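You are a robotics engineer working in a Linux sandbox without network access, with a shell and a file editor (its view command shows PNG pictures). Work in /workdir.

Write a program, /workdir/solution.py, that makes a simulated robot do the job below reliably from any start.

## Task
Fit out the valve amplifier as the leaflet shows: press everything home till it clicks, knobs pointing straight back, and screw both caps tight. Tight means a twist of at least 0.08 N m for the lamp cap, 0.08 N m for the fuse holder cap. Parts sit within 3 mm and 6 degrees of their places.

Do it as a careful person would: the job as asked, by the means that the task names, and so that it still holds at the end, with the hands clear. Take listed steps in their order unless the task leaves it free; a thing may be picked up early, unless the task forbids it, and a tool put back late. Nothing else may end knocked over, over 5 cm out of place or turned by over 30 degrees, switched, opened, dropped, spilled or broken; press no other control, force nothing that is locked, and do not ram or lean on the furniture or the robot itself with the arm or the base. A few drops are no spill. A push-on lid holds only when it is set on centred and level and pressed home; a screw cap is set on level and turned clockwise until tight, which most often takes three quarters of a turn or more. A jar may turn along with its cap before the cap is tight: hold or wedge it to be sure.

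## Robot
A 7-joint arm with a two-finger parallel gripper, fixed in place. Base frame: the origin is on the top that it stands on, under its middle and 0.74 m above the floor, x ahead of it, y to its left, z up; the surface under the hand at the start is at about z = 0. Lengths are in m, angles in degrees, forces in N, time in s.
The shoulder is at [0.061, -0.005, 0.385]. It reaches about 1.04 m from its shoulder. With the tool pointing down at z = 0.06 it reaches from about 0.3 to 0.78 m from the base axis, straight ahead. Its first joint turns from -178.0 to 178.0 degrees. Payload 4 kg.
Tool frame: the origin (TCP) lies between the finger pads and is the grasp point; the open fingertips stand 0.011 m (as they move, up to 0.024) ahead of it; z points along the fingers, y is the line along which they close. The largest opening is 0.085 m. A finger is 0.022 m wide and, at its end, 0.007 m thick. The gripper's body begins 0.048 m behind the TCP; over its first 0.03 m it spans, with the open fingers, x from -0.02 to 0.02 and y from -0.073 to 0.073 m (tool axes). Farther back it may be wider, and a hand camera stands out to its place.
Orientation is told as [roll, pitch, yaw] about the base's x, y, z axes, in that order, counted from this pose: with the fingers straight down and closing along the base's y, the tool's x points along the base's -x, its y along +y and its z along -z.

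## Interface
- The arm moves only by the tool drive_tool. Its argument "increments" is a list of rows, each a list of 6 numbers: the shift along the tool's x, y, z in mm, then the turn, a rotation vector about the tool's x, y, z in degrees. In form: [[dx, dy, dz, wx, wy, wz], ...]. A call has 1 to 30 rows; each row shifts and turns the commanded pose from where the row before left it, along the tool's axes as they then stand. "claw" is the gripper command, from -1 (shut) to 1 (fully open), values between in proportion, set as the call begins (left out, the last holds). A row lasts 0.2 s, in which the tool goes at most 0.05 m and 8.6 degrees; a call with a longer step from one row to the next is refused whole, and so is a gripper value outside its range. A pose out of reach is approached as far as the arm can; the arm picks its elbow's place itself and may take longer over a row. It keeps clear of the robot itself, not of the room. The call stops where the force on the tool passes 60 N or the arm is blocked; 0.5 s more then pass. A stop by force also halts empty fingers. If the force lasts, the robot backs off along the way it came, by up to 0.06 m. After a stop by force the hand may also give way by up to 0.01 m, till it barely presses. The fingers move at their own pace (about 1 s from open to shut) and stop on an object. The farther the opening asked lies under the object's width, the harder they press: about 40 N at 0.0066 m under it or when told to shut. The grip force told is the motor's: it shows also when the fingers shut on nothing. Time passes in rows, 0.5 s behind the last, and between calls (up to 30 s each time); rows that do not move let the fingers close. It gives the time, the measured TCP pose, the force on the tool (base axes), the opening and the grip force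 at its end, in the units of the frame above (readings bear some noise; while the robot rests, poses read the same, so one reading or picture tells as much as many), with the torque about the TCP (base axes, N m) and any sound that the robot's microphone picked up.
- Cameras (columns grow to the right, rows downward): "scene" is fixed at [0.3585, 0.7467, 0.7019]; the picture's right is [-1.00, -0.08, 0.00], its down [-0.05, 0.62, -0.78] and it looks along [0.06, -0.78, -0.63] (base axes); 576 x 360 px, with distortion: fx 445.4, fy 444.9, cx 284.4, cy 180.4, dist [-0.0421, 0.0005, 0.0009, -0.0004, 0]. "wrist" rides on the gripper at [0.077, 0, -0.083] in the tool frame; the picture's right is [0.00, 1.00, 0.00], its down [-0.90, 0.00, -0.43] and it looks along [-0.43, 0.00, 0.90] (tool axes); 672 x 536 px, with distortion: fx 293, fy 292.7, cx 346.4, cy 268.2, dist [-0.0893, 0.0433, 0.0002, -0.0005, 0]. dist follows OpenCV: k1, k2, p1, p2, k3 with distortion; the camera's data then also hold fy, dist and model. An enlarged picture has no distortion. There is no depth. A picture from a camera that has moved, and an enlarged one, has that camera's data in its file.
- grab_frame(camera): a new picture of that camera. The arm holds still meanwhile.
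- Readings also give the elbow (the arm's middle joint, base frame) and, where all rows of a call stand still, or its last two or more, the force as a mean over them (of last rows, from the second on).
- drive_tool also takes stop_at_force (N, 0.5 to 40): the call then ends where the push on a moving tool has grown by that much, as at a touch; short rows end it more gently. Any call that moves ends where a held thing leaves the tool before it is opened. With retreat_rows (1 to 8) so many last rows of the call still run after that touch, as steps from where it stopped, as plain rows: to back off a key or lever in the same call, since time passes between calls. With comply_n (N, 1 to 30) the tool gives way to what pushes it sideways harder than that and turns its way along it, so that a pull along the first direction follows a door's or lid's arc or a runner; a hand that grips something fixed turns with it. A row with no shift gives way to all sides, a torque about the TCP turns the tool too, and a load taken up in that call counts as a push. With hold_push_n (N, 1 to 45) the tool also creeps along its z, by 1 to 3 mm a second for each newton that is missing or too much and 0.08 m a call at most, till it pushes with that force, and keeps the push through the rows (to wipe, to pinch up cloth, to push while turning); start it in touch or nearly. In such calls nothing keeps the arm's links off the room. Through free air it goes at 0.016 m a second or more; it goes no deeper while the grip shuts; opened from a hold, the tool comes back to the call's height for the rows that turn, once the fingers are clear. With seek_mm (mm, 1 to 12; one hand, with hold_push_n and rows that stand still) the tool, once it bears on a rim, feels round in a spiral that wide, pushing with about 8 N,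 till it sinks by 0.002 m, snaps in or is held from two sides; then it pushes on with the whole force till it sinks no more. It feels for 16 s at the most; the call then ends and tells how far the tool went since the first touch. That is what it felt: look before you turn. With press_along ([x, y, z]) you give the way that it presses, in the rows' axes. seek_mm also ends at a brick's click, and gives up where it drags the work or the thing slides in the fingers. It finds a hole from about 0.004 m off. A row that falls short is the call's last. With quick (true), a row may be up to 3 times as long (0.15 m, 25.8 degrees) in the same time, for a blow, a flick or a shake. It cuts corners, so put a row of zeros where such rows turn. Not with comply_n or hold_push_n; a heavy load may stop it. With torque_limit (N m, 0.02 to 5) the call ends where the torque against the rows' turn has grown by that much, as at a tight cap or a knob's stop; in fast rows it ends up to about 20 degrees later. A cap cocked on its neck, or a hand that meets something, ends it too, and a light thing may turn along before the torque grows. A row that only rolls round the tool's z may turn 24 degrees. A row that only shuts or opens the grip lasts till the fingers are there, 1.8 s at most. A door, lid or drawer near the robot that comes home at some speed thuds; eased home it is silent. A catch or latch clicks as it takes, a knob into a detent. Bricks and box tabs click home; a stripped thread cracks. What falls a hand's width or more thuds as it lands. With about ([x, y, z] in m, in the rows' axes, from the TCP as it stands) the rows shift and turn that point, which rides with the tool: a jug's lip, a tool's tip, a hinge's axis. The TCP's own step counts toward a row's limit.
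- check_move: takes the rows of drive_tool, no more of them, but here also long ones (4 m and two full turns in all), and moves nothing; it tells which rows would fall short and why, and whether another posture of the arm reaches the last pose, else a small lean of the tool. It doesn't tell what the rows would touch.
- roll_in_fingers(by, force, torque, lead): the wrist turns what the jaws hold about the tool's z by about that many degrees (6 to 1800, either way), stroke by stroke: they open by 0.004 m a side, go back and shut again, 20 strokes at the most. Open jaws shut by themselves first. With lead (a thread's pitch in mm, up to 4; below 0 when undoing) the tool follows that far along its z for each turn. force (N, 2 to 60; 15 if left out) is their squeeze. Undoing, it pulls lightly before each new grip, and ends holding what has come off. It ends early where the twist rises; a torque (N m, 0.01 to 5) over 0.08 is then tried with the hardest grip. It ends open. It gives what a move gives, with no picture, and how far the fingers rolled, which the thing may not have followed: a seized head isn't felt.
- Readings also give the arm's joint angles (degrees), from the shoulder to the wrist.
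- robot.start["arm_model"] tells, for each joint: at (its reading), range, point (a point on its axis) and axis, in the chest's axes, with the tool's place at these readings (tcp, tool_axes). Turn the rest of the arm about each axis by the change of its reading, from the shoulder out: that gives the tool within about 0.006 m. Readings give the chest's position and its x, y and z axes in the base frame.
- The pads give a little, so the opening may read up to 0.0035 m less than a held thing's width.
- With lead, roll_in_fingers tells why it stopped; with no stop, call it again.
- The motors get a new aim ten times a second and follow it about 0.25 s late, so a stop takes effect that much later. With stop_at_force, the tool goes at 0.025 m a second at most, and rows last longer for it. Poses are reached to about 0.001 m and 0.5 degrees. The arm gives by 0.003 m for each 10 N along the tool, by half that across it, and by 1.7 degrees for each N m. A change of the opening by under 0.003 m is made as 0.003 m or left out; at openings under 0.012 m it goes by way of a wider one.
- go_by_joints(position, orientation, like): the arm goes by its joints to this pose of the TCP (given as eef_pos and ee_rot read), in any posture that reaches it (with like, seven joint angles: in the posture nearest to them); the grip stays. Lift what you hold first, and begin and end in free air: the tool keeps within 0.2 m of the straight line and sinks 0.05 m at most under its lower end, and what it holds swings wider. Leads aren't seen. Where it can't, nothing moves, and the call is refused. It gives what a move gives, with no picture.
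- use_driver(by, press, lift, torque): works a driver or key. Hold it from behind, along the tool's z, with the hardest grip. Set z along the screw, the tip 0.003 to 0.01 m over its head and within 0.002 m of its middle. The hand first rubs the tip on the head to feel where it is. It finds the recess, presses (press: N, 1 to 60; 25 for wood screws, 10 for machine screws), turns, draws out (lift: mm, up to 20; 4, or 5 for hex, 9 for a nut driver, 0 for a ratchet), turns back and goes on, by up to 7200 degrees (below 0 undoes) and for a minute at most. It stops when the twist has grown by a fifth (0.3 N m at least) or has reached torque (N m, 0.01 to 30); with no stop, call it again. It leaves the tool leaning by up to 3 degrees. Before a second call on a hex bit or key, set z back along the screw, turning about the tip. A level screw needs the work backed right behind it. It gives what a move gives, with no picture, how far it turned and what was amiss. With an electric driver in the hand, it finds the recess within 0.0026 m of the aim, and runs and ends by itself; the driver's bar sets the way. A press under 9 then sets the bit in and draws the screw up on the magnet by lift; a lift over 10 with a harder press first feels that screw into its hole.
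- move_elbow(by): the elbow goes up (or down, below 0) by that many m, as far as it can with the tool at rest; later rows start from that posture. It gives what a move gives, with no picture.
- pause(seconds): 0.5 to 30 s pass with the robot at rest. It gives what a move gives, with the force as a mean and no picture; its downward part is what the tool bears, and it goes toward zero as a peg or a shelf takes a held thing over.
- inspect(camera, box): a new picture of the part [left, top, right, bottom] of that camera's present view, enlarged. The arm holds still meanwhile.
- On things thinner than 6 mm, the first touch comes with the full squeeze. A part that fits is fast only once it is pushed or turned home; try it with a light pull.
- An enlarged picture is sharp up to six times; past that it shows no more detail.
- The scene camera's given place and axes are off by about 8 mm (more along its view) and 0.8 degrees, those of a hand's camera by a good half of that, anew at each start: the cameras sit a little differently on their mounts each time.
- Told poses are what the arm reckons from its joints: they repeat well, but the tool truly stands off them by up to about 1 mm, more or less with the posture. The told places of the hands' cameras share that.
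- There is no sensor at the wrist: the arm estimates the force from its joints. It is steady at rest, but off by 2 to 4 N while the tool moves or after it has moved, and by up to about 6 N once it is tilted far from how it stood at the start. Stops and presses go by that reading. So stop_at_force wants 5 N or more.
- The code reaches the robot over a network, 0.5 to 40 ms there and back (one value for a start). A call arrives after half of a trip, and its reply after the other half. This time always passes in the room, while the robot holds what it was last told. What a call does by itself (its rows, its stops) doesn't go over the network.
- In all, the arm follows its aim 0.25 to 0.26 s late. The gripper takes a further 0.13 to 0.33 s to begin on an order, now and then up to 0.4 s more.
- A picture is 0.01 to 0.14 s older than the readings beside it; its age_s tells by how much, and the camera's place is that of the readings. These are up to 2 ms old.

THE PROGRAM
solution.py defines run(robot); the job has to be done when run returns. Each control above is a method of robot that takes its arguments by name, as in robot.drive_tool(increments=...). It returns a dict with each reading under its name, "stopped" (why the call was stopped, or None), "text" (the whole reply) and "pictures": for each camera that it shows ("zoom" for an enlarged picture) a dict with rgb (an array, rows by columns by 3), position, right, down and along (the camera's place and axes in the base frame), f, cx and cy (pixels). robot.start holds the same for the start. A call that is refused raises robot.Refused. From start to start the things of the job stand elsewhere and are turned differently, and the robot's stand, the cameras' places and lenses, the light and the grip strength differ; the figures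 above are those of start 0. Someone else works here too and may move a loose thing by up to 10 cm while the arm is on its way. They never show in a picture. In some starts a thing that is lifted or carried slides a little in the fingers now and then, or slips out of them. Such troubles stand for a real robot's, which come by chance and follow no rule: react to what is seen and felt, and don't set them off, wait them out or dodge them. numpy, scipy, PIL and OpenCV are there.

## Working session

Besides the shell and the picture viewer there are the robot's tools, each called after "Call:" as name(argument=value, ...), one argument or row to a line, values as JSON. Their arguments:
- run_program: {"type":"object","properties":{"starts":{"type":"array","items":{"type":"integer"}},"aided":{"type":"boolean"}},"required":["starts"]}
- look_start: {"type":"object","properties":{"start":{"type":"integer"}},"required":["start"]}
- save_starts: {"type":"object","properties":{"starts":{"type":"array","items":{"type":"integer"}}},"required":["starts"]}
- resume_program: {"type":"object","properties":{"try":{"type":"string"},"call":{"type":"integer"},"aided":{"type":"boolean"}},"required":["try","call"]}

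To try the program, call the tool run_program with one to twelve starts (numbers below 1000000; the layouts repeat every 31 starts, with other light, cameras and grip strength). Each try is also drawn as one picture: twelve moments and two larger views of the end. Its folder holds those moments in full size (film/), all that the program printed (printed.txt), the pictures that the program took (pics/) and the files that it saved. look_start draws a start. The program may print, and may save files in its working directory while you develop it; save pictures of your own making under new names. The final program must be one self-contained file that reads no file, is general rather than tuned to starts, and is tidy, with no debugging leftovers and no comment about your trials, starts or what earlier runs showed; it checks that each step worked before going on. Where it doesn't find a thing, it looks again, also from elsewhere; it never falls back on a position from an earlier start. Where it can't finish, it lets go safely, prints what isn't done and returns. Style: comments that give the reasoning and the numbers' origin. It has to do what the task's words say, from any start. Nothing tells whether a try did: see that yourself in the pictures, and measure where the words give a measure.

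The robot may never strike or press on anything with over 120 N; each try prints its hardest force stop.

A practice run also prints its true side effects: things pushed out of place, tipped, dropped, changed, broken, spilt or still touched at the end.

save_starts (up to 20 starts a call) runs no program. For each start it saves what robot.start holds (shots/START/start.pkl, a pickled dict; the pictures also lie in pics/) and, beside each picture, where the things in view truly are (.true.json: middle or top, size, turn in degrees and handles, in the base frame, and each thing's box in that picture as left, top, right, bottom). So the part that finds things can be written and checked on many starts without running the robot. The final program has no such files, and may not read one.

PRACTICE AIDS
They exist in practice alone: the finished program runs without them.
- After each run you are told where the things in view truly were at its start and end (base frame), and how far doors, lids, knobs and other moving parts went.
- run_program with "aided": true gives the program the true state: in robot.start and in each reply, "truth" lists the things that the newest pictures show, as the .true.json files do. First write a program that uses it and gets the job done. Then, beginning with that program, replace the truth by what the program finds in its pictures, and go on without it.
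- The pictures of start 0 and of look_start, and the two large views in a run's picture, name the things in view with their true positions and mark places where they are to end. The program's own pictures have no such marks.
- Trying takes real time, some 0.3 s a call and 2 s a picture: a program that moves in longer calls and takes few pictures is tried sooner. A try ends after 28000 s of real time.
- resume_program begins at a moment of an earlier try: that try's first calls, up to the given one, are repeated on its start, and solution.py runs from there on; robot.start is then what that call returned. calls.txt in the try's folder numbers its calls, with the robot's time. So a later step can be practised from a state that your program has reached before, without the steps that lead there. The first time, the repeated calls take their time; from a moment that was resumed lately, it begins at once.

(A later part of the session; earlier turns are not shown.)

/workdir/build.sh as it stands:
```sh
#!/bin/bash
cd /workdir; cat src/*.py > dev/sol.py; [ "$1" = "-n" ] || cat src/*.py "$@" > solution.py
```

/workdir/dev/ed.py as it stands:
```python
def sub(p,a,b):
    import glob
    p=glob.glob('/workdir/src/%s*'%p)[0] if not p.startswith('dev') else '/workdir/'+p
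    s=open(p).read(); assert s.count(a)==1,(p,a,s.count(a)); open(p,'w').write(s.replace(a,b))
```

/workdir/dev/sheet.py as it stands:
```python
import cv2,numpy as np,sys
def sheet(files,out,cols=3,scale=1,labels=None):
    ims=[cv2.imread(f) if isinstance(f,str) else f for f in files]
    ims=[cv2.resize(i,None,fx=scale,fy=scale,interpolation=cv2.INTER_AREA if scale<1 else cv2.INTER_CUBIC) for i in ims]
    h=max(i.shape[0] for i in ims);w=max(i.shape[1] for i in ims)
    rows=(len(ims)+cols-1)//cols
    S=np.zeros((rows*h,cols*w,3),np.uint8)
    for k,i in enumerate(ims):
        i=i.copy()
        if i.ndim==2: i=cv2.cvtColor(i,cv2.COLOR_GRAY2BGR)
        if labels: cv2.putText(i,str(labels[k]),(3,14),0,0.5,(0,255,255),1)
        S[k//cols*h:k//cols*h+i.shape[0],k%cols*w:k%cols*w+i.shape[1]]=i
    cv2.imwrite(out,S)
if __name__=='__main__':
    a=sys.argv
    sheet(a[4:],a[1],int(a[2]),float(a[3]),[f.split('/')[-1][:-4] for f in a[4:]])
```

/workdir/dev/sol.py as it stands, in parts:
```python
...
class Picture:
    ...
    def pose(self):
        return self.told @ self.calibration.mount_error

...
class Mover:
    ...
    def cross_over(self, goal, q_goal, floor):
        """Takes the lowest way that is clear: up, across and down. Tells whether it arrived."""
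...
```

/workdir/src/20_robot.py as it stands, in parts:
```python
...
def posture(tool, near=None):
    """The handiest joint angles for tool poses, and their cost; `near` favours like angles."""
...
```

```bash
cd /workdir; cat src/80_*.py src/90_*.py
```

```text
# --------------------------------------------------------------------------------------
# Handling parts
# --------------------------------------------------------------------------------------

TOUCH, DRAGGING = 7.0, 6.0  # N; the force reading wanders by up to 4 N while the arm moves
# Parts slide in the fingers from about 35 N on, so harder pushes are made on their tops.
PUSHES_IN_HAND, PUSHES_ON_TOP = (16, 26), (20, 32, 45)
THREAD_PITCH = 0.75 * MM
TIGHT = 0.1  # N m in three strokes running: the task's 0.08, and half the error of one reading


class Handler:
    """Takes parts, puts them down, presses them home and turns them."""

    def __init__(self, surveyor, planner):
        self.surveyor, self.planner = surveyor, planner
        self.mover, self.arm, self.bench = surveyor.mover, surveyor.arm, surveyor.bench
        self.width = 0.0  # of the part in the hand

    def opening(self, tool, width, part):
        """The widest opening, up to 6 mm a side, that brings the fingers no nearer to other things."""
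        widths = width + 2 * np.arange(LEAST_MARGIN, 6.1 * MM, MM)
        tools = tool.shifted(np.zeros((len(widths), 3)))
        gaps = hand_gaps(self.bench.solids(part) + self.bench.clutter, tools, widths, 3 * MM, -np.inf)
        return widths[gaps > gaps[0] - 0.3 * MM].max()

    @staticmethod
    def stand_off(tool, part):
        """From a grip, the way to where the fingers are well over the part; in the pads' plane."""
        closing = tool.rot[:, 1]
        way = unit(UP - closing[2] * closing)
        top = part.pose.place(part.kind.hull)[:, 2].max()
        return way * max(0.04, top + 0.022 - tool.place([0, 0, tip_reach(0)])[2]) / way[2]

    def approach(self, tool, way):
        """Goes to `way` off a pose of the tool, which counts as failed if the arm can't get there."""
        try:
            self.mover.travel(tool.shifted(way))
        except Trouble:
            self.planner.failed.append(tool)
            raise

    def feel_to(self, tool, way):
        """Comes along `way` to a pose that should be free, ready to stop at a touch."""
        arm = self.arm
        for short, step in ((12, 5), (5, 4), (0, 3)):  # each leg makes up the last one's error
            pose = tool.shifted(short * MM * unit(way))
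            if arm.glide(pose, step * MM, stop_at_force=TOUCH) and norm(arm.tool.pos - pose.pos) > 2.5 * MM:
                arm.glide(tool.shifted(way), 0.01)
                self.planner.failed.append(tool)
                raise Trouble("the fingers met something", tool.pos)

    def grip(self, tool, width, part):
        """Shuts the fingers on a part, and checks by their opening that they hold it."""
        opening = self.arm.width
        self.arm.open_to(width - 13 * MM)  # the full squeeze, but they cannot snap shut on losing it
        if not -3.5 * MM < self.arm.width - width < 2.5 * MM:  # the pads give by up to 3.5 mm
            self.arm.open_to(opening)
            self.arm.glide(self.arm.tool.shifted(self.stand_off(tool, part)), 0.01)
            self.planner.failed.append(tool)
            raise Trouble(f"the fingers did not get hold of the {part.kind.name}", part.middle)

    def hover(self, transfer, opening):
        """Goes over a part and checks its place. Gives the tool's pose on it, and the way out."""
        part, before = transfer.part, transfer.part.pose
        tool = before @ transfer.grip
        way = self.stand_off(tool, part)
        self.arm.open_to(opening)
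        self.approach(tool, way)
        self.surveyor.glance(part, rise=0.15, lean=0.3, swing=3)
        if norm(part.pose.pos - before.pos) > 3 * MM:
            raise Trouble(f"the {part.kind.name} has shifted")
        if not self.arm.is_at(tool.shifted(way)):
            self.approach(tool, way)
        tool = tool.turned(least_turn(before.axis, part.pose.axis), before.pos)
        return tool.shifted(part.pose.pos - before.pos), way

    def drag(self, transfer):
        """The fingertips grip better than the bench does, so the part goes along with them."""
        arm, part = self.arm, transfer.part
        tool, way = self.hover(transfer, transfer.width)
        self.feel_to(tool.shifted(UP * MM), way)
        arm.push_down(DRAGGING, rest=6)
        arm.push_down(DRAGGING, list(straight_way(arm.tool, arm.tool.shifted(transfer.drag), 0.005)))
        arm.glide(arm.tool.shifted(way), 0.01)
        part.pose = part.pose.shifted(transfer.drag)
        self.planner.failed.append(tool)  # in case that it has stayed behind
        self.surveyor.glance(part, shift=3, swing=10)

    def pick(self, transfer):
        arm, part = self.arm, transfer.part
        tool, way = self.hover(transfer, self.opening(part.pose @ transfer.grip, transfer.width, part))
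        self.feel_to(tool, way)
        self.grip(tool, transfer.width, part)
        self.bench.parts.remove(part)
        self.mover.load, self.width = self.centred(Part(part.kind, arm.tool.inverse() @ part.pose)), transfer.width
        arm.glide(arm.tool.shifted(UP * 0.02), 0.005)
        self.check_held()

    @staticmethod
    def centred(load):
        """The pads draw a part to their middle, and square to them."""
        along = abs(load.pose.axis[1]) > 0.7
        square = load.pose.axis * ([0, 1, 0] if along else [1, 0, 1])
        load.pose = load.pose.turned(least_turn(load.pose.axis, square), load.middle)
        load.pose = load.pose.shifted(-Y * load.middle[1])
        return load

    def check_held(self):
        if self.arm.width < self.width - 4 * MM:
            raise Dropped("the part slipped out of the fingers", self.arm.tool.pos)

    def measure_held(self, slide=3.0):
        """Looks at how the part now sits in the fingers."""
        arm, load = self.arm, self.mover.load
        self.check_held()
        if abs(load.pose.axis[1]) > 0.7:  # held by its ends, which the pads hide
            return
        picture = arm.close_up(arm.tool.place(load.middle), 0.012 + load.kind.length / 2 * MM, 0.5 * MM)
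        height = load.pose.local(UP * (tip_reach(self.width) - 5 * MM))[2]
        sighting = fit_held(picture, load, np.clip(height, 0, load.kind.length * MM), slide)
        # One picture tells distance badly, so the record keeps a say unless the two are at odds.
        part = self.held()
        before, now = (picture.project(p.pose.place(load.kind.hull)) for p in (part, sighting.part))
        at_odds = norm(now - before).mean() * picture.pixel_size(part.middle) > 0.6 * MM
        if sighting.sure:
            part.pose = part.pose.toward(sighting.part.pose, 1.0 if at_odds else 0.6)
        self.surveyor.read_pointer(part, [picture])
        load.pose = arm.tool.inverse() @ part.pose

    def aim(self, tool, goal):
        """The pose nearest to this one of the tool that has the held part right at the goal."""
        load = self.mover.load
        if goal.keyed:
            return goal.pose @ load.pose.inverse()
        tool = tool.turned(least_turn((tool @ load.pose).axis, goal.pose.axis), tool.pos)
        return tool.shifted(goal.pose.pos - (tool @ load.pose).pos)

    def held(self):
        return Part(self.mover.load.kind, self.arm.tool @ self.mover.load.pose)

    def put(self, goals):
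        """Brings the held part to the best of the goals, lets go of it there, and gives it."""
        arm = self.arm
        goal, tool = self.planner.placing(self.mover.load, self.width, goals)
        clicks = arm.clicks
        if goal.seat:
            self.insert(goal, tool)
        else:
            self.set_down(goal, tool)
        part = self.held()
        if goal.seat:  # it drops in as far as it goes by itself
            part.clicked = arm.clicks > clicks
            height = goal.seat.home if part.clicked else goal.seat.snug
            upright = part.pose.turned(least_turn(part.pose.axis, UP), part.pose.pos)
            part.pose = Pose(self.bench.place(goal.seat, height).pos, upright.rot)
            part.seat = goal.seat if goal.seat.fixture is CHASSIS else None
        self.release(part)
        return part

    def put_down_here(self):
        """As a last resort, lowers the held part onto whatever is below it."""
        arm = self.arm
        arm.glide(arm.tool.shifted(UP * (self.bench.level - arm.tool.pos[2])), 0.005, stop_at_force=TOUCH)
        self.release(self.held())

    def release(self, part):
        arm, tool = self.arm, self.arm.tool
        arm.open_to(self.opening(tool, self.width, None))
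        self.mover.load = None
        self.bench.parts.append(part)
        arm.glide(tool.shifted(self.stand_off(tool, part)), 0.01)
        self.surveyor.glance(part, shift=1.5, rise=1 if part.seat else 0.15, lean=2, swing=6)

    def set_down(self, goal, tool):
        arm = self.arm
        self.approach(tool, UP * 0.025)
        self.measure_held()
        tool = self.aim(tool, goal)
        if not arm.glide(tool.shifted(UP * 5 * MM), 0.005, stop_at_force=TOUCH):
            arm.glide(tool.shifted(-UP * 5 * MM), 0.002, stop_at_force=TOUCH)
        if arm.tool.pos[2] > tool.pos[2] + 5 * MM:
            raise Trouble("something is in the way", goal.pose.pos)

    def refit(self, fixture):
        """Checks a fixture's place from close by, for it is loose. Gives the change in its pose."""
        bench, old, held = self.bench, self.bench.poses[fixture], self.held()
        picture = self.arm.picture()
        pose, support = fit_fixture([picture], fixture, old, bench.part_solids() + held.kind.solids(held.pose), 1.5)
        if support < 0.75 * FIXTURE_SEEN:
            raise Trouble(f"the {fixture.name} is not where it was", self.arm.tool.pos)
        bench.move(fixture, pose)
        return pose @ old.inverse()

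    def insert(self, goal, tool):
        """Lowers the held part into or onto a seat, and pushes it home if it has a click."""
        arm, seat = self.arm, goal.seat
        depth = (goal.pose.pos[2] - self.bench.level) / MM

        def aimed(height):
            return self.aim(tool, goal).shifted(UP * (height - depth) * MM)

        def foot():
            return (self.held().pose.pos[2] - self.bench.level) / MM

        def is_in():
            aside = norm((self.held().pose.pos - goal.pose.pos)[:2]) / MM
            return (foot() < min(max(seat.snug, depth) + 2, seat.mouth - 1) and aside < 4.5
                    and angle_between(self.held().pose.axis, UP) < 12)

        self.approach(tool, UP * (seat.mouth + 14 - depth) * MM)
        self.measure_held()
        if seat.fixture is CHASSIS:
            goal = Goal(self.refit(CHASSIS) @ goal.pose, seat=seat)
        # Feeling for the hole would swivel a slim part in the fingers. That is rather set down anew,
        # each time shifted along the pads, the one way in which its place is unsure.
        slim = seat.kind in (FUSE, BULB)
        along_pads = unit(np.cross(tool.rot[:, 1], UP))
        for shift in (0, 0, 1.7, -1.7, 3.4, -3.4) if slim else (0, 0, 0):
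            for over in (8, 3):
                arm.glide(aimed(seat.mouth + over).shifted(shift * MM * along_pads), 0.004)
            down = aimed(max(depth, seat.snug) - 0.5).shifted(shift * MM * along_pads)
            arm.glide(down, 0.003, stop_at_force=TOUCH)
            if not is_in() and not slim:
                arm.push_down(10, rest=2, seek_mm=3)
            if is_in() and slim:  # the hand also sinks if the part gives way in the fingers
                self.measure_held()
            if is_in():
                break
            arm.glide(arm.tool.shifted(UP * (seat.mouth + 12 - foot()) * MM), 0.005)
            self.measure_held()
        else:
            raise Trouble(f"the {seat.kind.name} does not go in")
        if goal.keyed:
            self.true_pointer(seat)
        if depth < seat.snug:
            self.push_till_click(PUSHES_IN_HAND, lambda: foot() < seat.home - 2)

    def true_pointer(self, seat):
        """A knob that has clicked home no longer turns, so it is trued while loose on its shaft."""
        arm, snug = self.arm, self.bench.place(seat, seat.snug)
        for _ in range(3):
            seen = along_pointer(arm.close_up(snug.place([0, 0, 0.01]), 0.02), snug)
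            error = wrap(snug.yaw - seen.yaw) if seen else 0.0
            if abs(error) < 1.2:
                break
            arm.glide(arm.tool.turned(about(UP, np.clip(error, -15, 15)), snug.pos))
        self.mover.load.pose = arm.tool.inverse() @ snug

    def push_till_click(self, forces, too_deep):
        arm, clicks = self.arm, self.arm.clicks
        for force in forces:
            arm.push_down(force, rest=4)
            if arm.clicks > clicks or too_deep():
                break
        arm.push_down(3, rest=3)  # the arm is springy: ease off before letting go
        return arm.clicks > clicks

    def press_on_top(self, part):
        """Presses a seated part home with the shut fingertips."""
        arm = self.arm
        tilt, spin = grid([0, 8, -8, 15, -15, 22, -22, 30, -30, 37, -37], SPINS)
        # On a flat top, a leaning fingertip bears with its lower edge; that goes over the middle.
        aside = 9 * MM * np.sign(tilt) * (part.kind.radii[-1] > 5)
        tools = (Pose(part.top, about(UP, spin) @ POINTING_DOWN @ about(Y, tilt))
                 @ Pose(np.outer(aside, X) - UP * tip_reach(0)))
        cost = self.planner.rate(tools, 0.0, part) + 4 * tilt_cost(tilt)
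        if not np.isfinite(cost.min()):
            raise Trouble(f"the fingers cannot reach the top of the {part.kind.name}")
        tool = tools[cost.argmin()]
        arm.open_to(0)
        self.approach(tool, UP * 0.03)
        self.feel_to(tool.shifted(UP * 4 * MM), UP * 0.026)
        sunk = tool.pos[2] - (part.seat.snug - part.seat.home + 3) * MM
        arm.glide(tool.shifted(-UP * 4 * MM), 0.002, stop_at_force=TOUCH)
        part.clicked = self.push_till_click(PUSHES_ON_TOP, lambda: arm.tool.pos[2] < sunk)
        arm.glide(tool.shifted(UP * 0.045), 0.01)

    def screw_tight(self, part):
        """Screws a cap on, stroke by stroke, till the fingers slip on it.

        The tool leans where it must, so each stroke swings it about the cap's axis. The torque
        reading is off by 0.1 N m or so after a move, but steady at rest, so the twist on the cap is
        what it loses when the fingers open. Slipping pads give 0.2 to 0.4 N m."""
        arm, axis = self.arm, self.bench.place(part.seat, 0).pos
        start, width, sweep = self.planner.stroke(part, 105)
        way = self.stand_off(start, part)
        opening = min(self.opening(start.turned(about(UP, -sweep * share), axis), width, part)
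                      for share in (0, 0.5, 1))
        arm.open_to(opening)
        self.approach(start, way)
        self.feel_to(start, way)
        twists, tight = [], False

        def swung(tool, first, last):
            angles = np.linspace(first, last, int(np.ceil(abs(last - first) / 7)) + 1)[1:]
            return [tool.turned(about(UP, -angle), axis) for angle in angles]

        def torque():
            return arm.reading["ft_torque"][2] + np.cross(arm.tool.pos - axis, arm.reading["ft_force"])[2]

        # The threads are some three turns long.
        while not tight and sweep * len(twists) < 6 * 360:
            self.grip(start, width, part)
            if twists:
                arm.follow(swung(start, 0, sweep))
            else:  # pressed down at first, so that the thread takes
                arm.push_down(6, swung(arm.tool, 0, sweep))
                arm.push_down(2, rest=2)
            gripping = torque()
            arm.open_to(opening)
            twists.append(gripping - torque())
            tight = len(twists) > 2 and min(twists[-3:]) > TIGHT
            if not tight:
                start = start.shifted(-UP * THREAD_PITCH * sweep / 360 * (sweep * len(twists) < 3 * 360))
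                arm.follow(swung(start, sweep, 0))
                arm.settle(start, 0.6 * MM)
        arm.glide(arm.tool.shifted(way), 0.01)
        return tight


# --------------------------------------------------------------------------------------
# The job
# --------------------------------------------------------------------------------------

POINTER_WITHIN = 5.0  # degrees: the task's 6, less the error of measuring


class Job:
    MOST_MOVES = 24  # for one seat, retries included

    def __init__(self, robot):
        self.arm, self.bench = Arm(robot), Bench()
        self.mover, self.planner = Mover(self.arm, self.bench), Planner(self.bench)
        self.surveyor = Surveyor(self.mover)
        self.handler = Handler(self.surveyor, self.planner)
        self.plans = []  # functions that give the goals for the part in the hand, try by try
        self.done = []

    def run(self):
        self.surveyor.find_chassis()
        self.surveyor.search()
        for seat in SEATS:
            self.fill(seat)
            self.done.append(seat)

    def fill(self, seat):
        """Makes one move after another till the seat's part is in it and fast."""
        trouble, self.planner.failed = None, []
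        for _ in range(self.MOST_MOVES):
            try:
                if trouble:
                    last, trouble = trouble, None
                    self.recover(last, seat)
                elif self.mover.load:
                    self.unload()
                elif part := self.bench.occupant(seat):
                    if self.fasten(part):
                        return
                else:
                    self.fetch(seat)
            except Trouble as error:
                print(f"{seat.kind.name}: {error}")
                trouble = error
                if isinstance(error, Dropped):
                    self.mover.load = None
        raise Trouble(f"gave up on the {seat.kind.name}")

    def recover(self, trouble, seat):
        if not self.mover.load and self.arm.width < 0.06:
            self.mover.rise()
            self.arm.open_to(FULLY_OPEN)
        if trouble.place is not None:
            self.surveyor.search(trouble.place, seat.kind)

    def fetch(self, seat):
        if not self.bench.loose(seat.kind):
            self.surveyor.search(needed=seat.kind)
        if not self.bench.loose(seat.kind):
            raise Trouble(f"no {seat.kind.name} is to be seen")
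        transfer = self.planner.next_transfer(seat) or self.planner.clearing_transfer(seat.kind)
        if not transfer:
            raise Trouble(f"the fingers cannot get at the {seat.kind.name}", self.bench.loose(seat.kind)[0].middle)
        if transfer.goals:
            self.handler.pick(transfer)
            self.plans = [lambda: transfer.goals]
            if transfer.goals[0].seat is seat:  # a second try, wherever the chassis may be by then
                self.plans.append(lambda: self.planner.seat_goals(seat))
        else:
            self.handler.drag(transfer)

    def unload(self):
        """Puts the held part where it was meant to go. If that has failed, the part may have been
        misjudged, so it is put down anywhere and examined afresh."""
        if self.plans:
            self.handler.put(self.plans.pop(0)())
        else:
            held = self.handler.held()
            part = self.handler.put(self.planner.standing_goals(held) + self.planner.lying_goals(held))
            self.bench.parts.remove(part)
            self.surveyor.examine(part)

    def fasten(self, part):
        """Does the next thing that a seated part needs; tells whether it needs no more."""
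        seat, handler = part.seat, self.handler
        if seat.kind in CAPS:
            if not handler.screw_tight(part):
                raise Trouble("the cap does not get tight")
        elif seat.snug > seat.home and not part.clicked:
            handler.press_on_top(part)
            if not part.clicked:  # it counts as loose again, so it is taken out and set in anew
                part.seat = None
                raise Trouble(f"the {seat.kind.name} does not click", part.middle)
        else:
            return self.check_pointer(part) if seat.kind is KNOB else True
        part.pose = Pose(self.bench.place(seat, seat.home).pos, part.pose.rot)
        self.surveyor.glance(part, shift=0.5, rise=1)
        return seat.kind in CAPS

    def check_pointer(self, part):
        """A knob that points amiss counts as loose again, so that it is pulled off and put on anew."""
        if abs(wrap(self.bench.place(part.seat, 0).yaw - part.pose.yaw)) > POINTER_WITHIN:
            part.seat, part.clicked = None, False
        return part.clicked

    def finish(self):
        """Leaves nothing in the hand, and the hand well clear."""
        self.plans = []
        for step in (self.unload, self.handler.put_down_here):
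            if self.mover.load:
                with contextlib.suppress(Trouble):
                    step()
        with contextlib.suppress(Trouble):
            self.mover.rise(0.25)
        for seat in SEATS:
            if seat not in self.done:
                print(f"not done: the {seat.kind.name} at {seat.at}")


def run(robot):
    job = Job(robot)
    try:
        job.run()
    except Trouble as trouble:
        print(trouble)
    job.finish()
```

```bash
cd /workdir; cat src/70_*.py; cat dev/dev.py dev/e2.py dev/ed.py dev/rn.py
```

```text
# --------------------------------------------------------------------------------------
# Surveying the bench
# --------------------------------------------------------------------------------------

CALIBRATED, FIXTURE_SEEN = 0.55, 0.42  # shares of edges that tell a true fit from a chance one
CLOSE_RADIUS = 0.125  # of the ball that a close-up of an area takes in: a whole tray
# Large parts are sought first, so that they are not taken for small ones.
SEARCH_ORDER = (RECTIFIER, POWER, SHIELD, PREAMP, LAMP_CAP, KNOB, FUSE_CAP, BULB, FUSE)


class Surveyor:
    """Keeps the bench's record true to what the wrist camera sees."""

    def __init__(self, mover):
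        self.mover, self.arm, self.bench = mover, mover.arm, mover.bench

    def find_chassis(self):
        """Finds the chassis from high up, calibrates the camera on it, and finds the leaflet."""
        bench = self.bench
        for side in (15, 55, -25, 95, -65):
            middle = SHOULDER * [1, 1, 0] + 0.3 * heading(side)
            with contextlib.suppress(Trouble):
                self.mover.look(middle, 0.62, slanted(5, side), dips=[-12])
            overview = self.arm.picture()
            pose, support = search_fixture([overview], CHASSIS, Plan(middle, 0.45, 3 * MM), bench.level)
            if support > FIXTURE_SEEN:
                bench.move(CHASSIS, pose)
                if pictures := self.calibrate():
                    bench.leaflet = search_leaflet([overview] + pictures, bench.row()) or bench.leaflet
                    return
        raise Trouble("the chassis was not found")

    def calibrate(self):
        """Rolling the tool shows the camera's offset across it, leaning shows the offset along it.
        Gives the pictures taken, or None if they don't agree."""
        bench, row, pictures = self.bench, self.bench.row(), []
        for along, slant, side, roll in ((-60, 30, 180, -100), (0, 10, 0, -100), (60, 30, 0, 0),
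                                         (0, 22, -90, 0), (-60, 30, 180, 100), (60, 25, 0, 100)):
            point = row.place(np.array([along, -15, CHASSIS.top]) * MM)
            sides = row.yaw + side + np.array([0, -30, 30, -60, 60])
            spins = bearing(point - SHOULDER) + 180 + roll + np.array([0, -20, 20, -40, 40])
            with contextlib.suppress(Trouble):
                self.mover.look(point, 0.28, slanted(slant, sides), spins)
                pictures.append(self.arm.picture())
        if len(pictures) < 4:
            return None
        mount_error, pose, support = calibrate(pictures, bench.poses[CHASSIS], bench.part_solids())
        if support < CALIBRATED:
            return None
        bench.move(CHASSIS, pose)
        bench.level = pose.pos[2]
        plate = np.vstack([picture.colours(CHASSIS.face(pose)) for picture in pictures])
        self.arm.calibration.mount_error = mount_error
        self.arm.calibration.plate_rgb = tuple(np.median(plate, 0))
        return pictures

    def views(self, point, radius, distance, slant, bearings, wide=True):
        """Wide pictures and close-ups of the ball about a point, from each of the bearings."""
        wides, closes = [], []
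        for side in bearings:
            try:
                self.mover.look(point, distance, slanted(slant, side + np.array([0, -20, 20])))
            except Dropped:
                raise
            except Trouble:
                continue
            wides += [self.arm.picture()] if wide else []
            closes.append(self.arm.close_up(point, radius))
        return wides, closes

    def missing(self):
        """How many parts of each kind are not accounted for."""
        known = self.bench.parts + [self.mover.load] * bool(self.mover.load)
        return (collections.Counter(seat.kind for seat in SEATS)
                - collections.Counter(part.kind for part in known))

    def places(self):
        """Where to look for things: beside the chassis's ends, on it, and then all around it."""
        for fixture, x in ((RACK, -0.32), (TRAY, 0.32)):
            yield self.bench.poses[fixture].pos if fixture in self.bench.poses else self.bench.row().place([x, 0, 0])
        for x, y in ((0, 0), (0.25, -0.25), (-0.25, -0.25), (0.3, 0.25), (-0.3, 0.25), (0.55, 0), (-0.55, 0)):
            yield self.bench.row().place([x, y, 0])

    def search(self, first=None, needed=None):
        """Looks at one area after another till a part of the needed kind is known, or all parts."""
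        areas = []
        for point in itertools.chain([] if first is None else [first], self.places()):
            if areas and (not self.missing() or self.bench.loose(needed)):
                break
            if all(norm((point - plan.middle)[:2]) > 0.05 for _, plan in areas):
                areas += self.study(point)
            if RACK in self.bench.poses and TRAY in self.bench.poses:
                self.find_strays([area for area in areas if area[0]])
                areas = [([], plan) for _, plan in areas]

    def study(self, point):
        """Looks at an area from four sides, and checks the fixtures and the parts that belong there.
        Gives a list of the areas looked at: their pictures and their plans."""
        bench = self.bench
        point = np.r_[point[:2], bench.level + 0.015]
        wide, close = self.views(point, CLOSE_RADIUS, 0.31, 19, bench.row().yaw + np.array([45, 135, 225, 315]))
        plan = Plan(point, 0.26, 2 * MM)
        if len(wide) < 2:
            return []
        moved = [fixture for fixture in (CHASSIS, RACK, TRAY) if self.locate(fixture, plan, wide, close)]
        for part in [part for part in bench.parts if not part.seat]:
            pictures = sharpest(close, part.middle)
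            if len(pictures) > 2 and not self.confirm(part, pictures, lean=2):
                bench.parts.remove(part)
        for fixture in (RACK, TRAY):
            if fixture in bench.poses and norm((bench.poses[fixture].pos - point)[:2]) < 0.05:
                self.check_store(fixture, close)
        areas = [(wide + close, plan)]
        for fixture in moved:
            if norm((bench.poses[fixture].pos - point)[:2]) >= 0.05:
                areas += self.study(bench.poses[fixture].pos)
        return areas

    def locate(self, fixture, plan, wide, close):
        """Updates a fixture's pose if the pictures should show it. Tells whether it is newly there."""
        bench, old = self.bench, self.bench.poses.get(fixture)
        if old and norm((old.pos - plan.middle)[:2]) > 0.12 + max(fixture.size) / 2 * MM:
            return False
        others = [solid for other, pose in bench.poses.items() if other is not fixture
                  for solid in other.solids(pose)] + bench.part_solids()
        pose, support = fit_fixture(wide, fixture, old, others) if old else (None, 0)
        anew = support < FIXTURE_SEEN or face_share(wide, fixture, pose) < 0.4
        if anew:
            pose, support = search_fixture(wide, fixture, plan, bench.level, others)
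            if support < FIXTURE_SEEN:
                if fixture is CHASSIS:
                    self.find_chassis()
                return False
            if old and abs(wrap(pose.yaw - old.yaw)) > 90:  # the outline is alike both ways round
                pose = pose @ HALF_TURN
        if norm((pose.pos - plan.middle)[:2]) < 0.05:
            pose = fit_fixture(close, fixture, pose, others, shift=1)[0]
        bench.move(fixture, pose)
        return anew

    def check_store(self, fixture, pictures):
        """Looks for missing parts where they are kept. On first sight these also show which way
        round the fixture stands."""
        bench, trials = self.bench, []
        first_sight = not any(part.kind is seat.kind for part in bench.parts
                              for seat in STORES if seat.fixture is fixture)
        for pose in [bench.poses[fixture], bench.poses[fixture] @ HALF_TURN][:1 + first_sight]:
            bench.poses[fixture] = pose
            seats = [seat for seat in STORES
                     if seat.fixture is fixture and self.missing()[seat.kind] and bench.vacant(seat)]
            # Parts lean a little in their holes, the slimmer the more.
            trials.append((pose, [fit_part(pictures, seat.kind, bench.place(seat, seat.home), bench.things(),
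                                           lean=0.3 + (seat.mouth - seat.home) / seat.kind.radius)
                                  for seat in seats]))
        bench.poses[fixture], sightings = max(trials, key=lambda trial: sum(s.score for s in trial[1]))
        for sighting in sorted(sightings, key=lambda s: -s.score):
            if sighting.score > PART_SEEN and self.missing()[sighting.part.kind]:
                bench.parts.append(sighting.part)
                self.read_pointer(sighting.part, pictures)

    def find_strays(self, areas):
        """Finds missing parts anywhere in the areas, then notes what else lies there."""
        bench = self.bench
        for kind in SEARCH_ORDER:
            if not self.missing()[kind]:
                continue
            sightings = [s for area in areas for s in TintMap(*area, bench).sightings(kind)]
            for sighting in sorted(sightings, key=lambda s: -s.score)[:self.missing()[kind] + 2]:
                taken = distance_to(bench.part_solids(), sighting.part.middle) < 0
                if self.missing()[kind] and sighting.score > PART_SEEN / 2 and not taken:
                    self.examine(sighting.part)
        for pictures, plan in areas:
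            tint_map = TintMap(pictures, plan, bench)
            bench.clutter = [old for old in bench.clutter if norm(old.plan.middle - plan.middle) > 0.1]
            bench.clutter.append(Clutter(tint_map))
            bench.bare |= tint_map.bare()

    def examine(self, part):
        """Takes close looks at what may be a part, toward both its ends, and notes it if it is."""
        along = bearing(part.pose.axis) if part.lying else self.bench.row().yaw
        _, pictures = self.views(part.middle, 0.02 + part.kind.length / 2 * MM, 0.26, 35,
                                 along + np.array([0, 90, 180]), wide=False)
        if len(pictures) < 3:
            pictures += self.views(part.middle, 0.06, 0.3, 14, along + np.array([-70, 160, 20]), wide=False)[1]
        sighting = fit_either_way(pictures, part.kind, part.pose, self.bench, self.bench.things())
        if sighting.score > STRAY_SEEN and len(pictures) > 1:
            part, others = sighting.part, self.bench.things()
            if part.kind.hole:
                part.pose = max(part.pose, end_for_end(part.kind, part.pose),
                                key=lambda pose: hole_shown(pictures, part.kind, pose, others))
            self.bench.parts.append(part)
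            self.read_pointer(part, pictures)

    def confirm(self, part, pictures, **spreads):
        """Whether the pictures show a known part about where it should be; refines its pose if so."""
        sighting = fit_part(pictures, part.kind, part.pose, self.bench.things(part), **spreads)
        if sighting.sure:
            part.pose = sighting.part.pose
            self.read_pointer(part, pictures)
        return sighting.sure

    def glance(self, part, **spreads):
        """The same from where the hand is or, if something stands in the way, from where nothing does.
        A part that isn't there is struck from the record."""
        points = part.pose.place(part.kind.hull)
        points, others = points[points[:, 2] > part.middle[2]], self.bench.things(part)
        if in_sight(others, points, (self.arm.tool @ CAMERA_MOUNT).pos).mean() < 0.6:
            ways = np.vstack([slanted(slant, range(0, 360, 30)) for slant in (10, 25)])
            shares = np.array([in_sight(others, points, part.middle + 0.25 * way).mean() for way in ways])
            self.mover.look(part.middle, 0.25, ways[shares > shares.max() - 0.1], dips=[-14])
        picture = self.arm.close_up(part.middle, 0.015 + part.kind.length / 2 * MM)
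        if not self.confirm(part, [picture], **spreads):
            self.bench.parts.remove(part)
            raise Trouble(f"the {part.kind.name} is not where it should be", part.middle)

    @staticmethod
    def read_pointer(part, pictures):
        if part.kind is KNOB:
            poses = (along_pointer(picture, part.pose) for picture in sharpest(pictures, part.top))
            part.pose = next(filter(None, poses), part.pose)




# ---------------- development wrapper ----------------
import pickle, time, sys, traceback
TN={'knob':'amplifier knob','fuse':'mains fuse','bulb':'pilot bulb','shield':'valve shield','rectifier':'rectifier valve'}
class Spy:
    def __init__(s, robot):
        s.r=robot; s.start=robot.start; s.Refused=robot.Refused; s.n=0; s.f=open('log.txt','w'); s.e=open('ev.txt','w'); s.last=robot.start; s.truth=[]; s.widths={}; s.truths={}
    def ev(s,*a):
        print(s.n,'t%.0f'%s.last['time'],*a,file=s.e,flush=True); print('   #',*a,file=s.f,flush=True)
    def __getattr__(s,name):
        def call(**k):
            s.n+=1
            try: r=getattr(s.r,name)(**k)
            except s.Refused as e:
                print(s.n,name,'REFUSED',e,file=s.f); raise
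            if name in('grab_frame','inspect'):
                s.truth=r.get('truth',[]); s.widths[s.n]=s.last['width']; s.truths[s.n]=s.truth; print(s.n,name,file=s.f)
            elif 'eef_pos' in r:
                s.last=r
                kk={a:(b if a!='increments' else len(b)) for a,b in k.items() if a not in('like','position','orientation','press_along')}
                kk=' '.join('%s=%s'%(a[:5],round(b,2)) for a,b in kk.items())
                print(s.n,name[:5],kk,'t',r['time'],np.round(np.array(r['eef_pos'])*1e3,1).tolist(),np.round(r['ee_rot']).astype(int).tolist(),'F',r['ft_force'],'Tz',r['ft_torque'][2],'w',round(r['width']*1e3,1),round(r['gripper_force']),'q',[round(x) for x in r['joint angles']],r.get('heard') or '',(r['stopped'] or '')[:70],file=s.f,flush=True)
                if r.get('heard') and 'snap' not in str(r['heard']): s.ev('HEARD',r['heard'])
                if r['stopped'] and 'as was asked' not in r['stopped']: s.ev('STOP',r['stopped'][:110])
            return r
        return call
def mm(v): return '(%s)'%' '.join('%.1f'%x for x in np.asarray(v)*1e3)
def pdesc(p): return '%s %s %s'%(p.kind.name,'(%d %d %d)'%tuple(p.middle*1e3),'up%.0f'%angle_between(p.pose.axis,UP) if p.upright else 'LY%.0f/%.0f'%(bearing(p.pose.axis),angle_between(p.pose.axis,UP)))
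def terr(R,p):
    T=[t for t in R.truth if t['name']==TN.get(p.kind.name,p.kind.name)]
    if not T: return ''
    t=min(T,key=lambda t:norm(t['centre']-p.middle)); d=p.middle-t['centre']
    return 'T%s/%s'%(mm(d),t['tilt']) if norm(d)<0.03 else ''
def snap(job,name):
    b=job.bench; pk=lambda P:(np.array(P.pos),np.array(P.rot)); c=job.arm.calibration
    pickle.dump(dict(parts=[(p.kind.name,pk(p.pose),SEATS.index(p.seat) if p.seat else None) for p in b.parts],poses={f.name:pk(p) for f,p in b.poses.items()},
      clutter=[(c_.plan.middle,c_.level,c_.aside) for c_ in b.clutter],level=b.level,bare=b.bare,leaflet=b.leaflet and pk(b.leaflet),err=pk(c.mount_error),plate=c.plate_rgb,widths=job.arm.robot.widths,truths=job.arm.robot.truths if name=='end' else {},
      load=(job.mover.load.kind.name,pk(job.mover.load.pose)) if job.mover.load else None,tool=pk(job.arm.tool),failed=[pk(p) for p in job.planner.failed]),open(name+'.pkl','wb'))
def hook(owner,name,after=None,before=None):
    f=getattr(owner,name) if not isinstance(owner,dict) else owner[name]
    def g(*a,**k):
        c=before(*a,**k) if before else None
        r=f(*a,**k)
        if after: after(r,c,*a,**k)
        return r
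    if isinstance(owner,dict): owner[name]=g
    else: setattr(owner,name,g)
def run(robot):
    R=Spy(robot); job=Job(R); G=globals(); last={}; ev=R.ev; cpu=time.process_time(); troubles=[]
    def keep(key): return lambda r,c,*a,**k: last.__setitem__(key,r)
    for n in('fit_part','fit_either_way','fit_held','fit_fixture','along_pointer'): hook(G,n,keep(n))
    sc=lambda s:'%d/%d'%(s.edges*100,s.tints*100)
    hook(G,'calibrate',lambda r,c,*a:ev('calib',mm(r[0].pos),rotvec_of(r[0].rot).round(2),'chassis',mm(r[1].pos),'%.1f s%.2f'%(r[1].yaw,r[2])))
    hook(Surveyor,'study',lambda r,c,s,p:ev('study',mm(p[:2]),'missing',{k.name:n for k,n in s.missing().items()}))
    hook(Surveyor,'locate',lambda r,c,s,f,*a:r and ev('located',f.name,mm(s.bench.poses[f].pos),'%.1f'%s.bench.poses[f].yaw))
    hook(Surveyor,'examine',lambda r,c,s,p:ev('examine',pdesc(last['fit_either_way'].part),sc(last['fit_either_way']),'ok' if last['fit_either_way'].score>STRAY_SEEN else 'NO',terr(R,last['fit_either_way'].part)))
    hook(Surveyor,'search',lambda r,c,*a,**k:snap(job,'s%04d'%R.n))
    hook(Surveyor,'confirm',lambda r,c,s,p,P,**k:(len(P)==1 or not r) and ev(' glance',p.kind.name,sc(last['fit_part']),'d',mm(last['fit_part'].part.pose.pos-c.pos),'a%.1f'%angle_between(c.axis,last['fit_part'].part.pose.axis),'z%.1f'%(p.pose.pos[2]*1e3),
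         ('ptr %.1f%s'%(wrap(p.pose.yaw-job.bench.poses[CHASSIS].yaw-90),'' if last.get('along_pointer') else '?')) if p.kind is KNOB else '',terr(R,p),'' if r else 'FAIL'),lambda s,p,P,**k:p.pose)
    def tdesc(T):
        if not T: return None
        tool=T.part.pose@T.grip
        if not T.goals: return '%s c%.1f DRAG %s tilt%.0f'%(pdesc(T.part),T.cost,mm(T.drag),angle_between(tool.axis,-UP))
        g=T.goals[0]
        return '%s c%.1f %sa%.0f h%.0f tilt%.0f -> %s'%(pdesc(T.part),T.cost,'END ' if abs(T.grip.rot[2,1])>.7 else '',angle_between(T.grip.axis,-UP),T.grip.place([0,0,tip_reach(T.width)])[2]*1e3,angle_between(tool.axis,-UP),'seat' if g.seat and g.seat.fixture is CHASSIS else 'stand' if g.pose.axis[2]>.7 else 'lay')
    def planned(r,c,*a):
        ev('PLAN',tdesc(r),'cpu%.0f'%(time.process_time()-c))
        if not r or r.cost>6: snap(job,'p%04d'%R.n)
    for n in('next_transfer','clearing_transfer'): hook(Planner,n,planned,lambda *a:time.process_time())
    hook(Planner,'stroke',lambda r,c,*a:ev(' stroke tilt%.0f sweep%.0f'%(angle_between(r[0].axis,-UP),r[2])))
    hook(Handler,'grip',lambda r,c,s,tool,w,p:p.seat or ev(' grip w%.1f/%.1f f%.0f'%(s.arm.width*1e3,w*1e3,s.arm.reading['gripper_force']),'off',mm(tool.local(s.arm.tool.pos))))
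    def held(r,c,s,**k):
        if 'fit_held' not in last: return
        S=last.pop('fit_held'); d=(s.arm.tool@c).inverse()@S.part.pose
        ev(' held',sc(S),'d',mm(S.part.pose.pos-(s.arm.tool@c).pos),'a%.1f'%angle_between(d.axis,UP),('spin%.1f%s'%((c.inverse()@s.mover.load.pose).yaw,'' if last.get('along_pointer') else '?')) if S.part.kind is KNOB else '','TAKEN' if norm(c.pos-s.mover.load.pose.pos)>1e-5 else '',terr(R,S.part))
    hook(Handler,'measure_held',held,lambda s,**k:s.mover.load.pose)
    hook(Handler,'refit',lambda r,c,s,f:ev(' refit s%.2f'%last['fit_fixture'][1],mm((r@c).pos-c.pos),'%.2f'%r.yaw),lambda s,f:s.bench.poses[f])
    hook(Handler,'insert',lambda r,c,s,g,t:ev(' inserted foot',mm(s.held().pose.pos-s.bench.place(g.seat,0).pos),'clicks',s.arm.clicks-c),lambda s,*a:s.arm.clicks)
    hook(Handler,'press_on_top',lambda r,c,s,p:ev(' top press',p.clicked))
    hook(Handler,'true_pointer',lambda r,c,s,seat:ev(' trued by %.1f'%wrap(s.arm.tool.yaw-c),'left',last['along_pointer'] and round(wrap(last['along_pointer'].yaw-s.bench.place(seat,0).yaw),1)),lambda s,seat:s.arm.tool.yaw)
    hook(Handler,'screw_tight',lambda r,c,s,p:ev(' screwed',r))
    def rec(s,t,seat): ev('TROUBLE',t); troubles.append('%d:%s'%(R.n,str(t)[:40])); snap(job,'t%04d'%R.n)
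    hook(Job,'recover',None,rec)
    hook(Job,'fill',None,lambda s,seat:ev('== seat',SEATS.index(seat),seat.kind.name))
    G['print']=lambda *a,**k:__import__('builtins').print(*a,**k) if 'file' in k else None
    try:
        try: experiment(job,R) if "experiment" in G else job.run()
        except Trouble as t: ev('GAVE UP',t)
        job.finish()
    except Exception: ev('EXC',traceback.format_exc()); sys.stdout.write(traceback.format_exc()[-400:])
    snap(job,'end'); del G['print']
    print('done',len(job.done),'t%.0f'%R.last['time'],'cpu%.0f'%(time.process_time()-cpu),'calls',R.n,len(troubles),'troubles',' | '.join(troubles[:3]))
from rn import *
class A:
    def __init__(s,q,w): s.joints=np.array(q,float); s.tool=tool_pose(s.joints); s.width=w
    def follow(s,poses):
        for p in poses: s.joints,c=posture(p,s.joints); s.tool=p; print((p.pos*1e3).round(),round(angle_between(p.axis,-UP)),s.joints.round(),round(float(c),1)) if np.random.rand()<0.2 or not np.isfinite(c) else 0
    is_at=Arm.is_at
    def set_posture(s,g,q): print('set',q); s.tool=g; s.joints=q
R=Run('21:22'); b=R.bench('t0800'); pl=Planner(b)
T=pl.next_transfer(SEATS[15]); tool=T.part.pose@T.grip
h=tool.shifted(Handler.stand_off(tool,T.part)); print(angle_between(h.axis,-UP),T.cost,posture(h))
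m=Mover(A([-38, 54, -12, 92, 16, 35, -12],0.041),b); m.travel(h)
print('hard')
h=Pose([0.494,-0.2607,0.066],Rotation.from_euler('xyz',[-0.5,67.6,149.4],degrees=True).as_matrix()@POINTING_DOWN)
m=Mover(A([-38, 54, -12, 92, 16, 35, -12],0.041),b); m.travel(h)
b=R.bench('t0642'); st=b.st; print('post')
m=Mover(A(posture(Pose(*st['tool']))[0],0.0207),b); m.load=Part(KINDS[st['load'][0]],Pose(*st['load'][1]))
pl=Planner(b); g,tool=pl.placing(m.load,0.0207,pl.seat_goals(SEATS[12])); m.travel(tool.shifted(UP*(84-53)*MM))
def sub(p,a,b):
    import glob
    p=glob.glob('/workdir/src/%s*'%p)[0] if not p.startswith('dev') else '/workdir/'+p
    s=open(p).read(); assert s.count(a)==1,(p,a,s.count(a)); open(p,'w').write(s.replace(a,b))
from sol import *
import pickle,glob,json,os,time,sys
from sheet import sheet
KINDS={k.name:k for k in SEARCH_ORDER}
def rundir(r): return glob.glob('/workdir/runs/%03d_start%s/'%(int(r.split(':')[0]),r.split(':')[1] if ':' in r else '*'))[0]
class Run:
    def __init__(s,r):
        s.d=rundir(r); f=s.d+'end.pkl'
        if not os.path.exists(f): f=sorted(glob.glob(s.d+'[spt][0-9]*.pkl'),key=lambda x:x[-8:])[-1]
        s.st=pickle.load(open(f,'rb')); s.cal=Calibration(Pose(*s.st['err']),s.st['plate'])
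        files=sorted([f for f in glob.glob(s.d+'pics/*.png') if not os.path.basename(f).startswith('000')],key=lambda f:int(os.path.basename(f).split('_')[0]))
        calls=[int(l.split()[0]) for l in open(s.d+'calls.txt') if l.split()[-1] in('inspect','grab_frame')]
        mine=[int(l.split()[0]) for l in open(s.d+'log.txt') if l.split()[-1] in('inspect','grab_frame')]
        s.files=dict(zip(mine,files[len(files)-len(mine):] if len(files)>len(mine) else files))
    def pic(s,n,margin=3*MM):
        d=json.load(open(s.files[n][:-3]+'json')); d['rgb']=cv2.imread(s.files[n])[...,::-1]
        return Picture(d,s.cal,s.st['widths'].get(n,0.085),margin)
    def bench(s,name='end'):
        st=pickle.load(open(s.d+name+'.pkl','rb')); b=Bench(); b.level=st['level']; b.bare=st['bare']; b.leaflet=Pose(*st['leaflet']) if st.get('leaflet') else None
        b.poses={f:Pose(*st['poses'][f.name]) for f in (CHASSIS,TRAY,RACK) if f.name in st['poses']}
        b.parts=[Part(KINDS[n],Pose(*p),None if k is None else SEATS[k]) for n,p,k in st['parts']]
        for mid,lv,aside in st['clutter']:
            c=Clutter.__new__(Clutter); c.plan=Plan(mid,0.26,2*MM); c.level=lv; c.aside=aside; b.clutter.append(c)
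        b.st=st; return b
def bgr(P): return P.rgb[...,::-1].copy()
def dots(im,P,pts,col=(0,0,255),r=10):
    for u,v in P.project(pts): cv2.circle(im,(int(u*16),int(v*16)),r,col,-1,cv2.LINE_AA,4)
    return im
def draw(im,P,part,col=(0,0,255)):
    pts,_=part_edges(part.kind,[])(P,part.pose); return dots(im,P,part.pose.place(pts),col,14)
if __name__=='__main__':
    # rn.py cols scale run:start n n n run:start n n ...
    ims=[];lab=[]
    for a in sys.argv[3:]:
        if ':' in a: R=Run(a); name=a
        else:
            n=max([k for k in R.files if k<=int(a)] or [min(R.files)]); ims.append(R.files[n]); lab.append('%s #%d'%(name,n))
    sheet(ims,'/workdir/view/a.png',int(sys.argv[1]),float(sys.argv[2]),lab)
```

```bash
cd /workdir/dev; python3 - <<'E'
from ed import sub
sub('60','''        """Goes to a pose. An arm that has wound itself into a joint's stop on the way is set
        afresh, high above everything, and tries again from there."""
        arm = self.arm
        if self.cross_over(goal, posture(goal, arm.joints)[0] if q_goal is None else q_goal, floor):
            return
''','''        """Goes to a pose, in the nearest posture or else in the handiest. An arm that has wound
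        itself into a joint's stop is set afresh, high above everything, and tries again from there."""
        arm = self.arm
        for q in (posture(goal, arm.joints)[0] if q_goal is None else q_goal, posture(goal)[0]):
            if self.cross_over(goal, q, floor):
                return
''')
E
cd ..; ./build.sh -n; cd dev; time python3 e2.py
```

```text
44.61707864098143 2.756308678225856 (array([-32.08297589,  60.48890571,   0.        , 135.80356892,
         1.74667887, -60.9002613 ,   0.39979726]), array(0.3821826))
[ 508. -261.  130.] 1 [-37.  47. -11.  91.  11.  42.  -8.] 0.2
[ 516. -257.  138.] 7 [-34.  44.  -5.  97.   3.  32.  -1.] 0.3
[ 518. -251.  115.] 26 [-35.  43.  -5. 118.   4.  -7.  -2.] 0.3
[ 499. -253.  137.] 38 [-35.  43.  -5. 132.  -0. -33.   3.] 0.3
[ 485. -255.  100.] 45 [-36.  55.  -5. 137.  -1. -57.   5.] 0.5
[ 485. -255.   70.] 45 [-36.  61.  -5. 136.  -1. -61.   6.] 0.5
hard
[ 494. -261.  156.] 47 [-32.  46.   0. 138.   2. -51.  -0.] 0.6
post
[ 35. 571. 175.] 14 [ 89.  53.   5.  68. -17.  68.  20.] 0.1
[ -6. 596. 170.] 18 [ 90.  51.   5.  74. -27.  56.  20.] 0.2
[-15. 604. 169.] 20 [ 90.  51.   5.  77. -30.  52.  19.] 0.2
[-32. 632. 170.] 27 [ 91.  48.   5.  86. -43.  37.  18.] 0.3
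[-31. 636. 170.] 28 [ 89.  48.   0.  88. -41.  31.  14.] 0.3
[-27. 640. 170.] 29 [ 89.  47.   0.  90. -44.  27.  13.] 0.2
[125. 543. 155.] 31 [ 85.  41. -11. 114. -85. -24.  17.] 0.8
[237. 331. 187.] 42 [  91.   37.   -5.  130. -106.  -47.   10.] 1.2
[263. 220. 179.] 52 [  96.   45.    0.  137. -111.  -51.   -2.] 1.3
real	0m3.487s
user	0m3.787s
sys	0m0.315s
```

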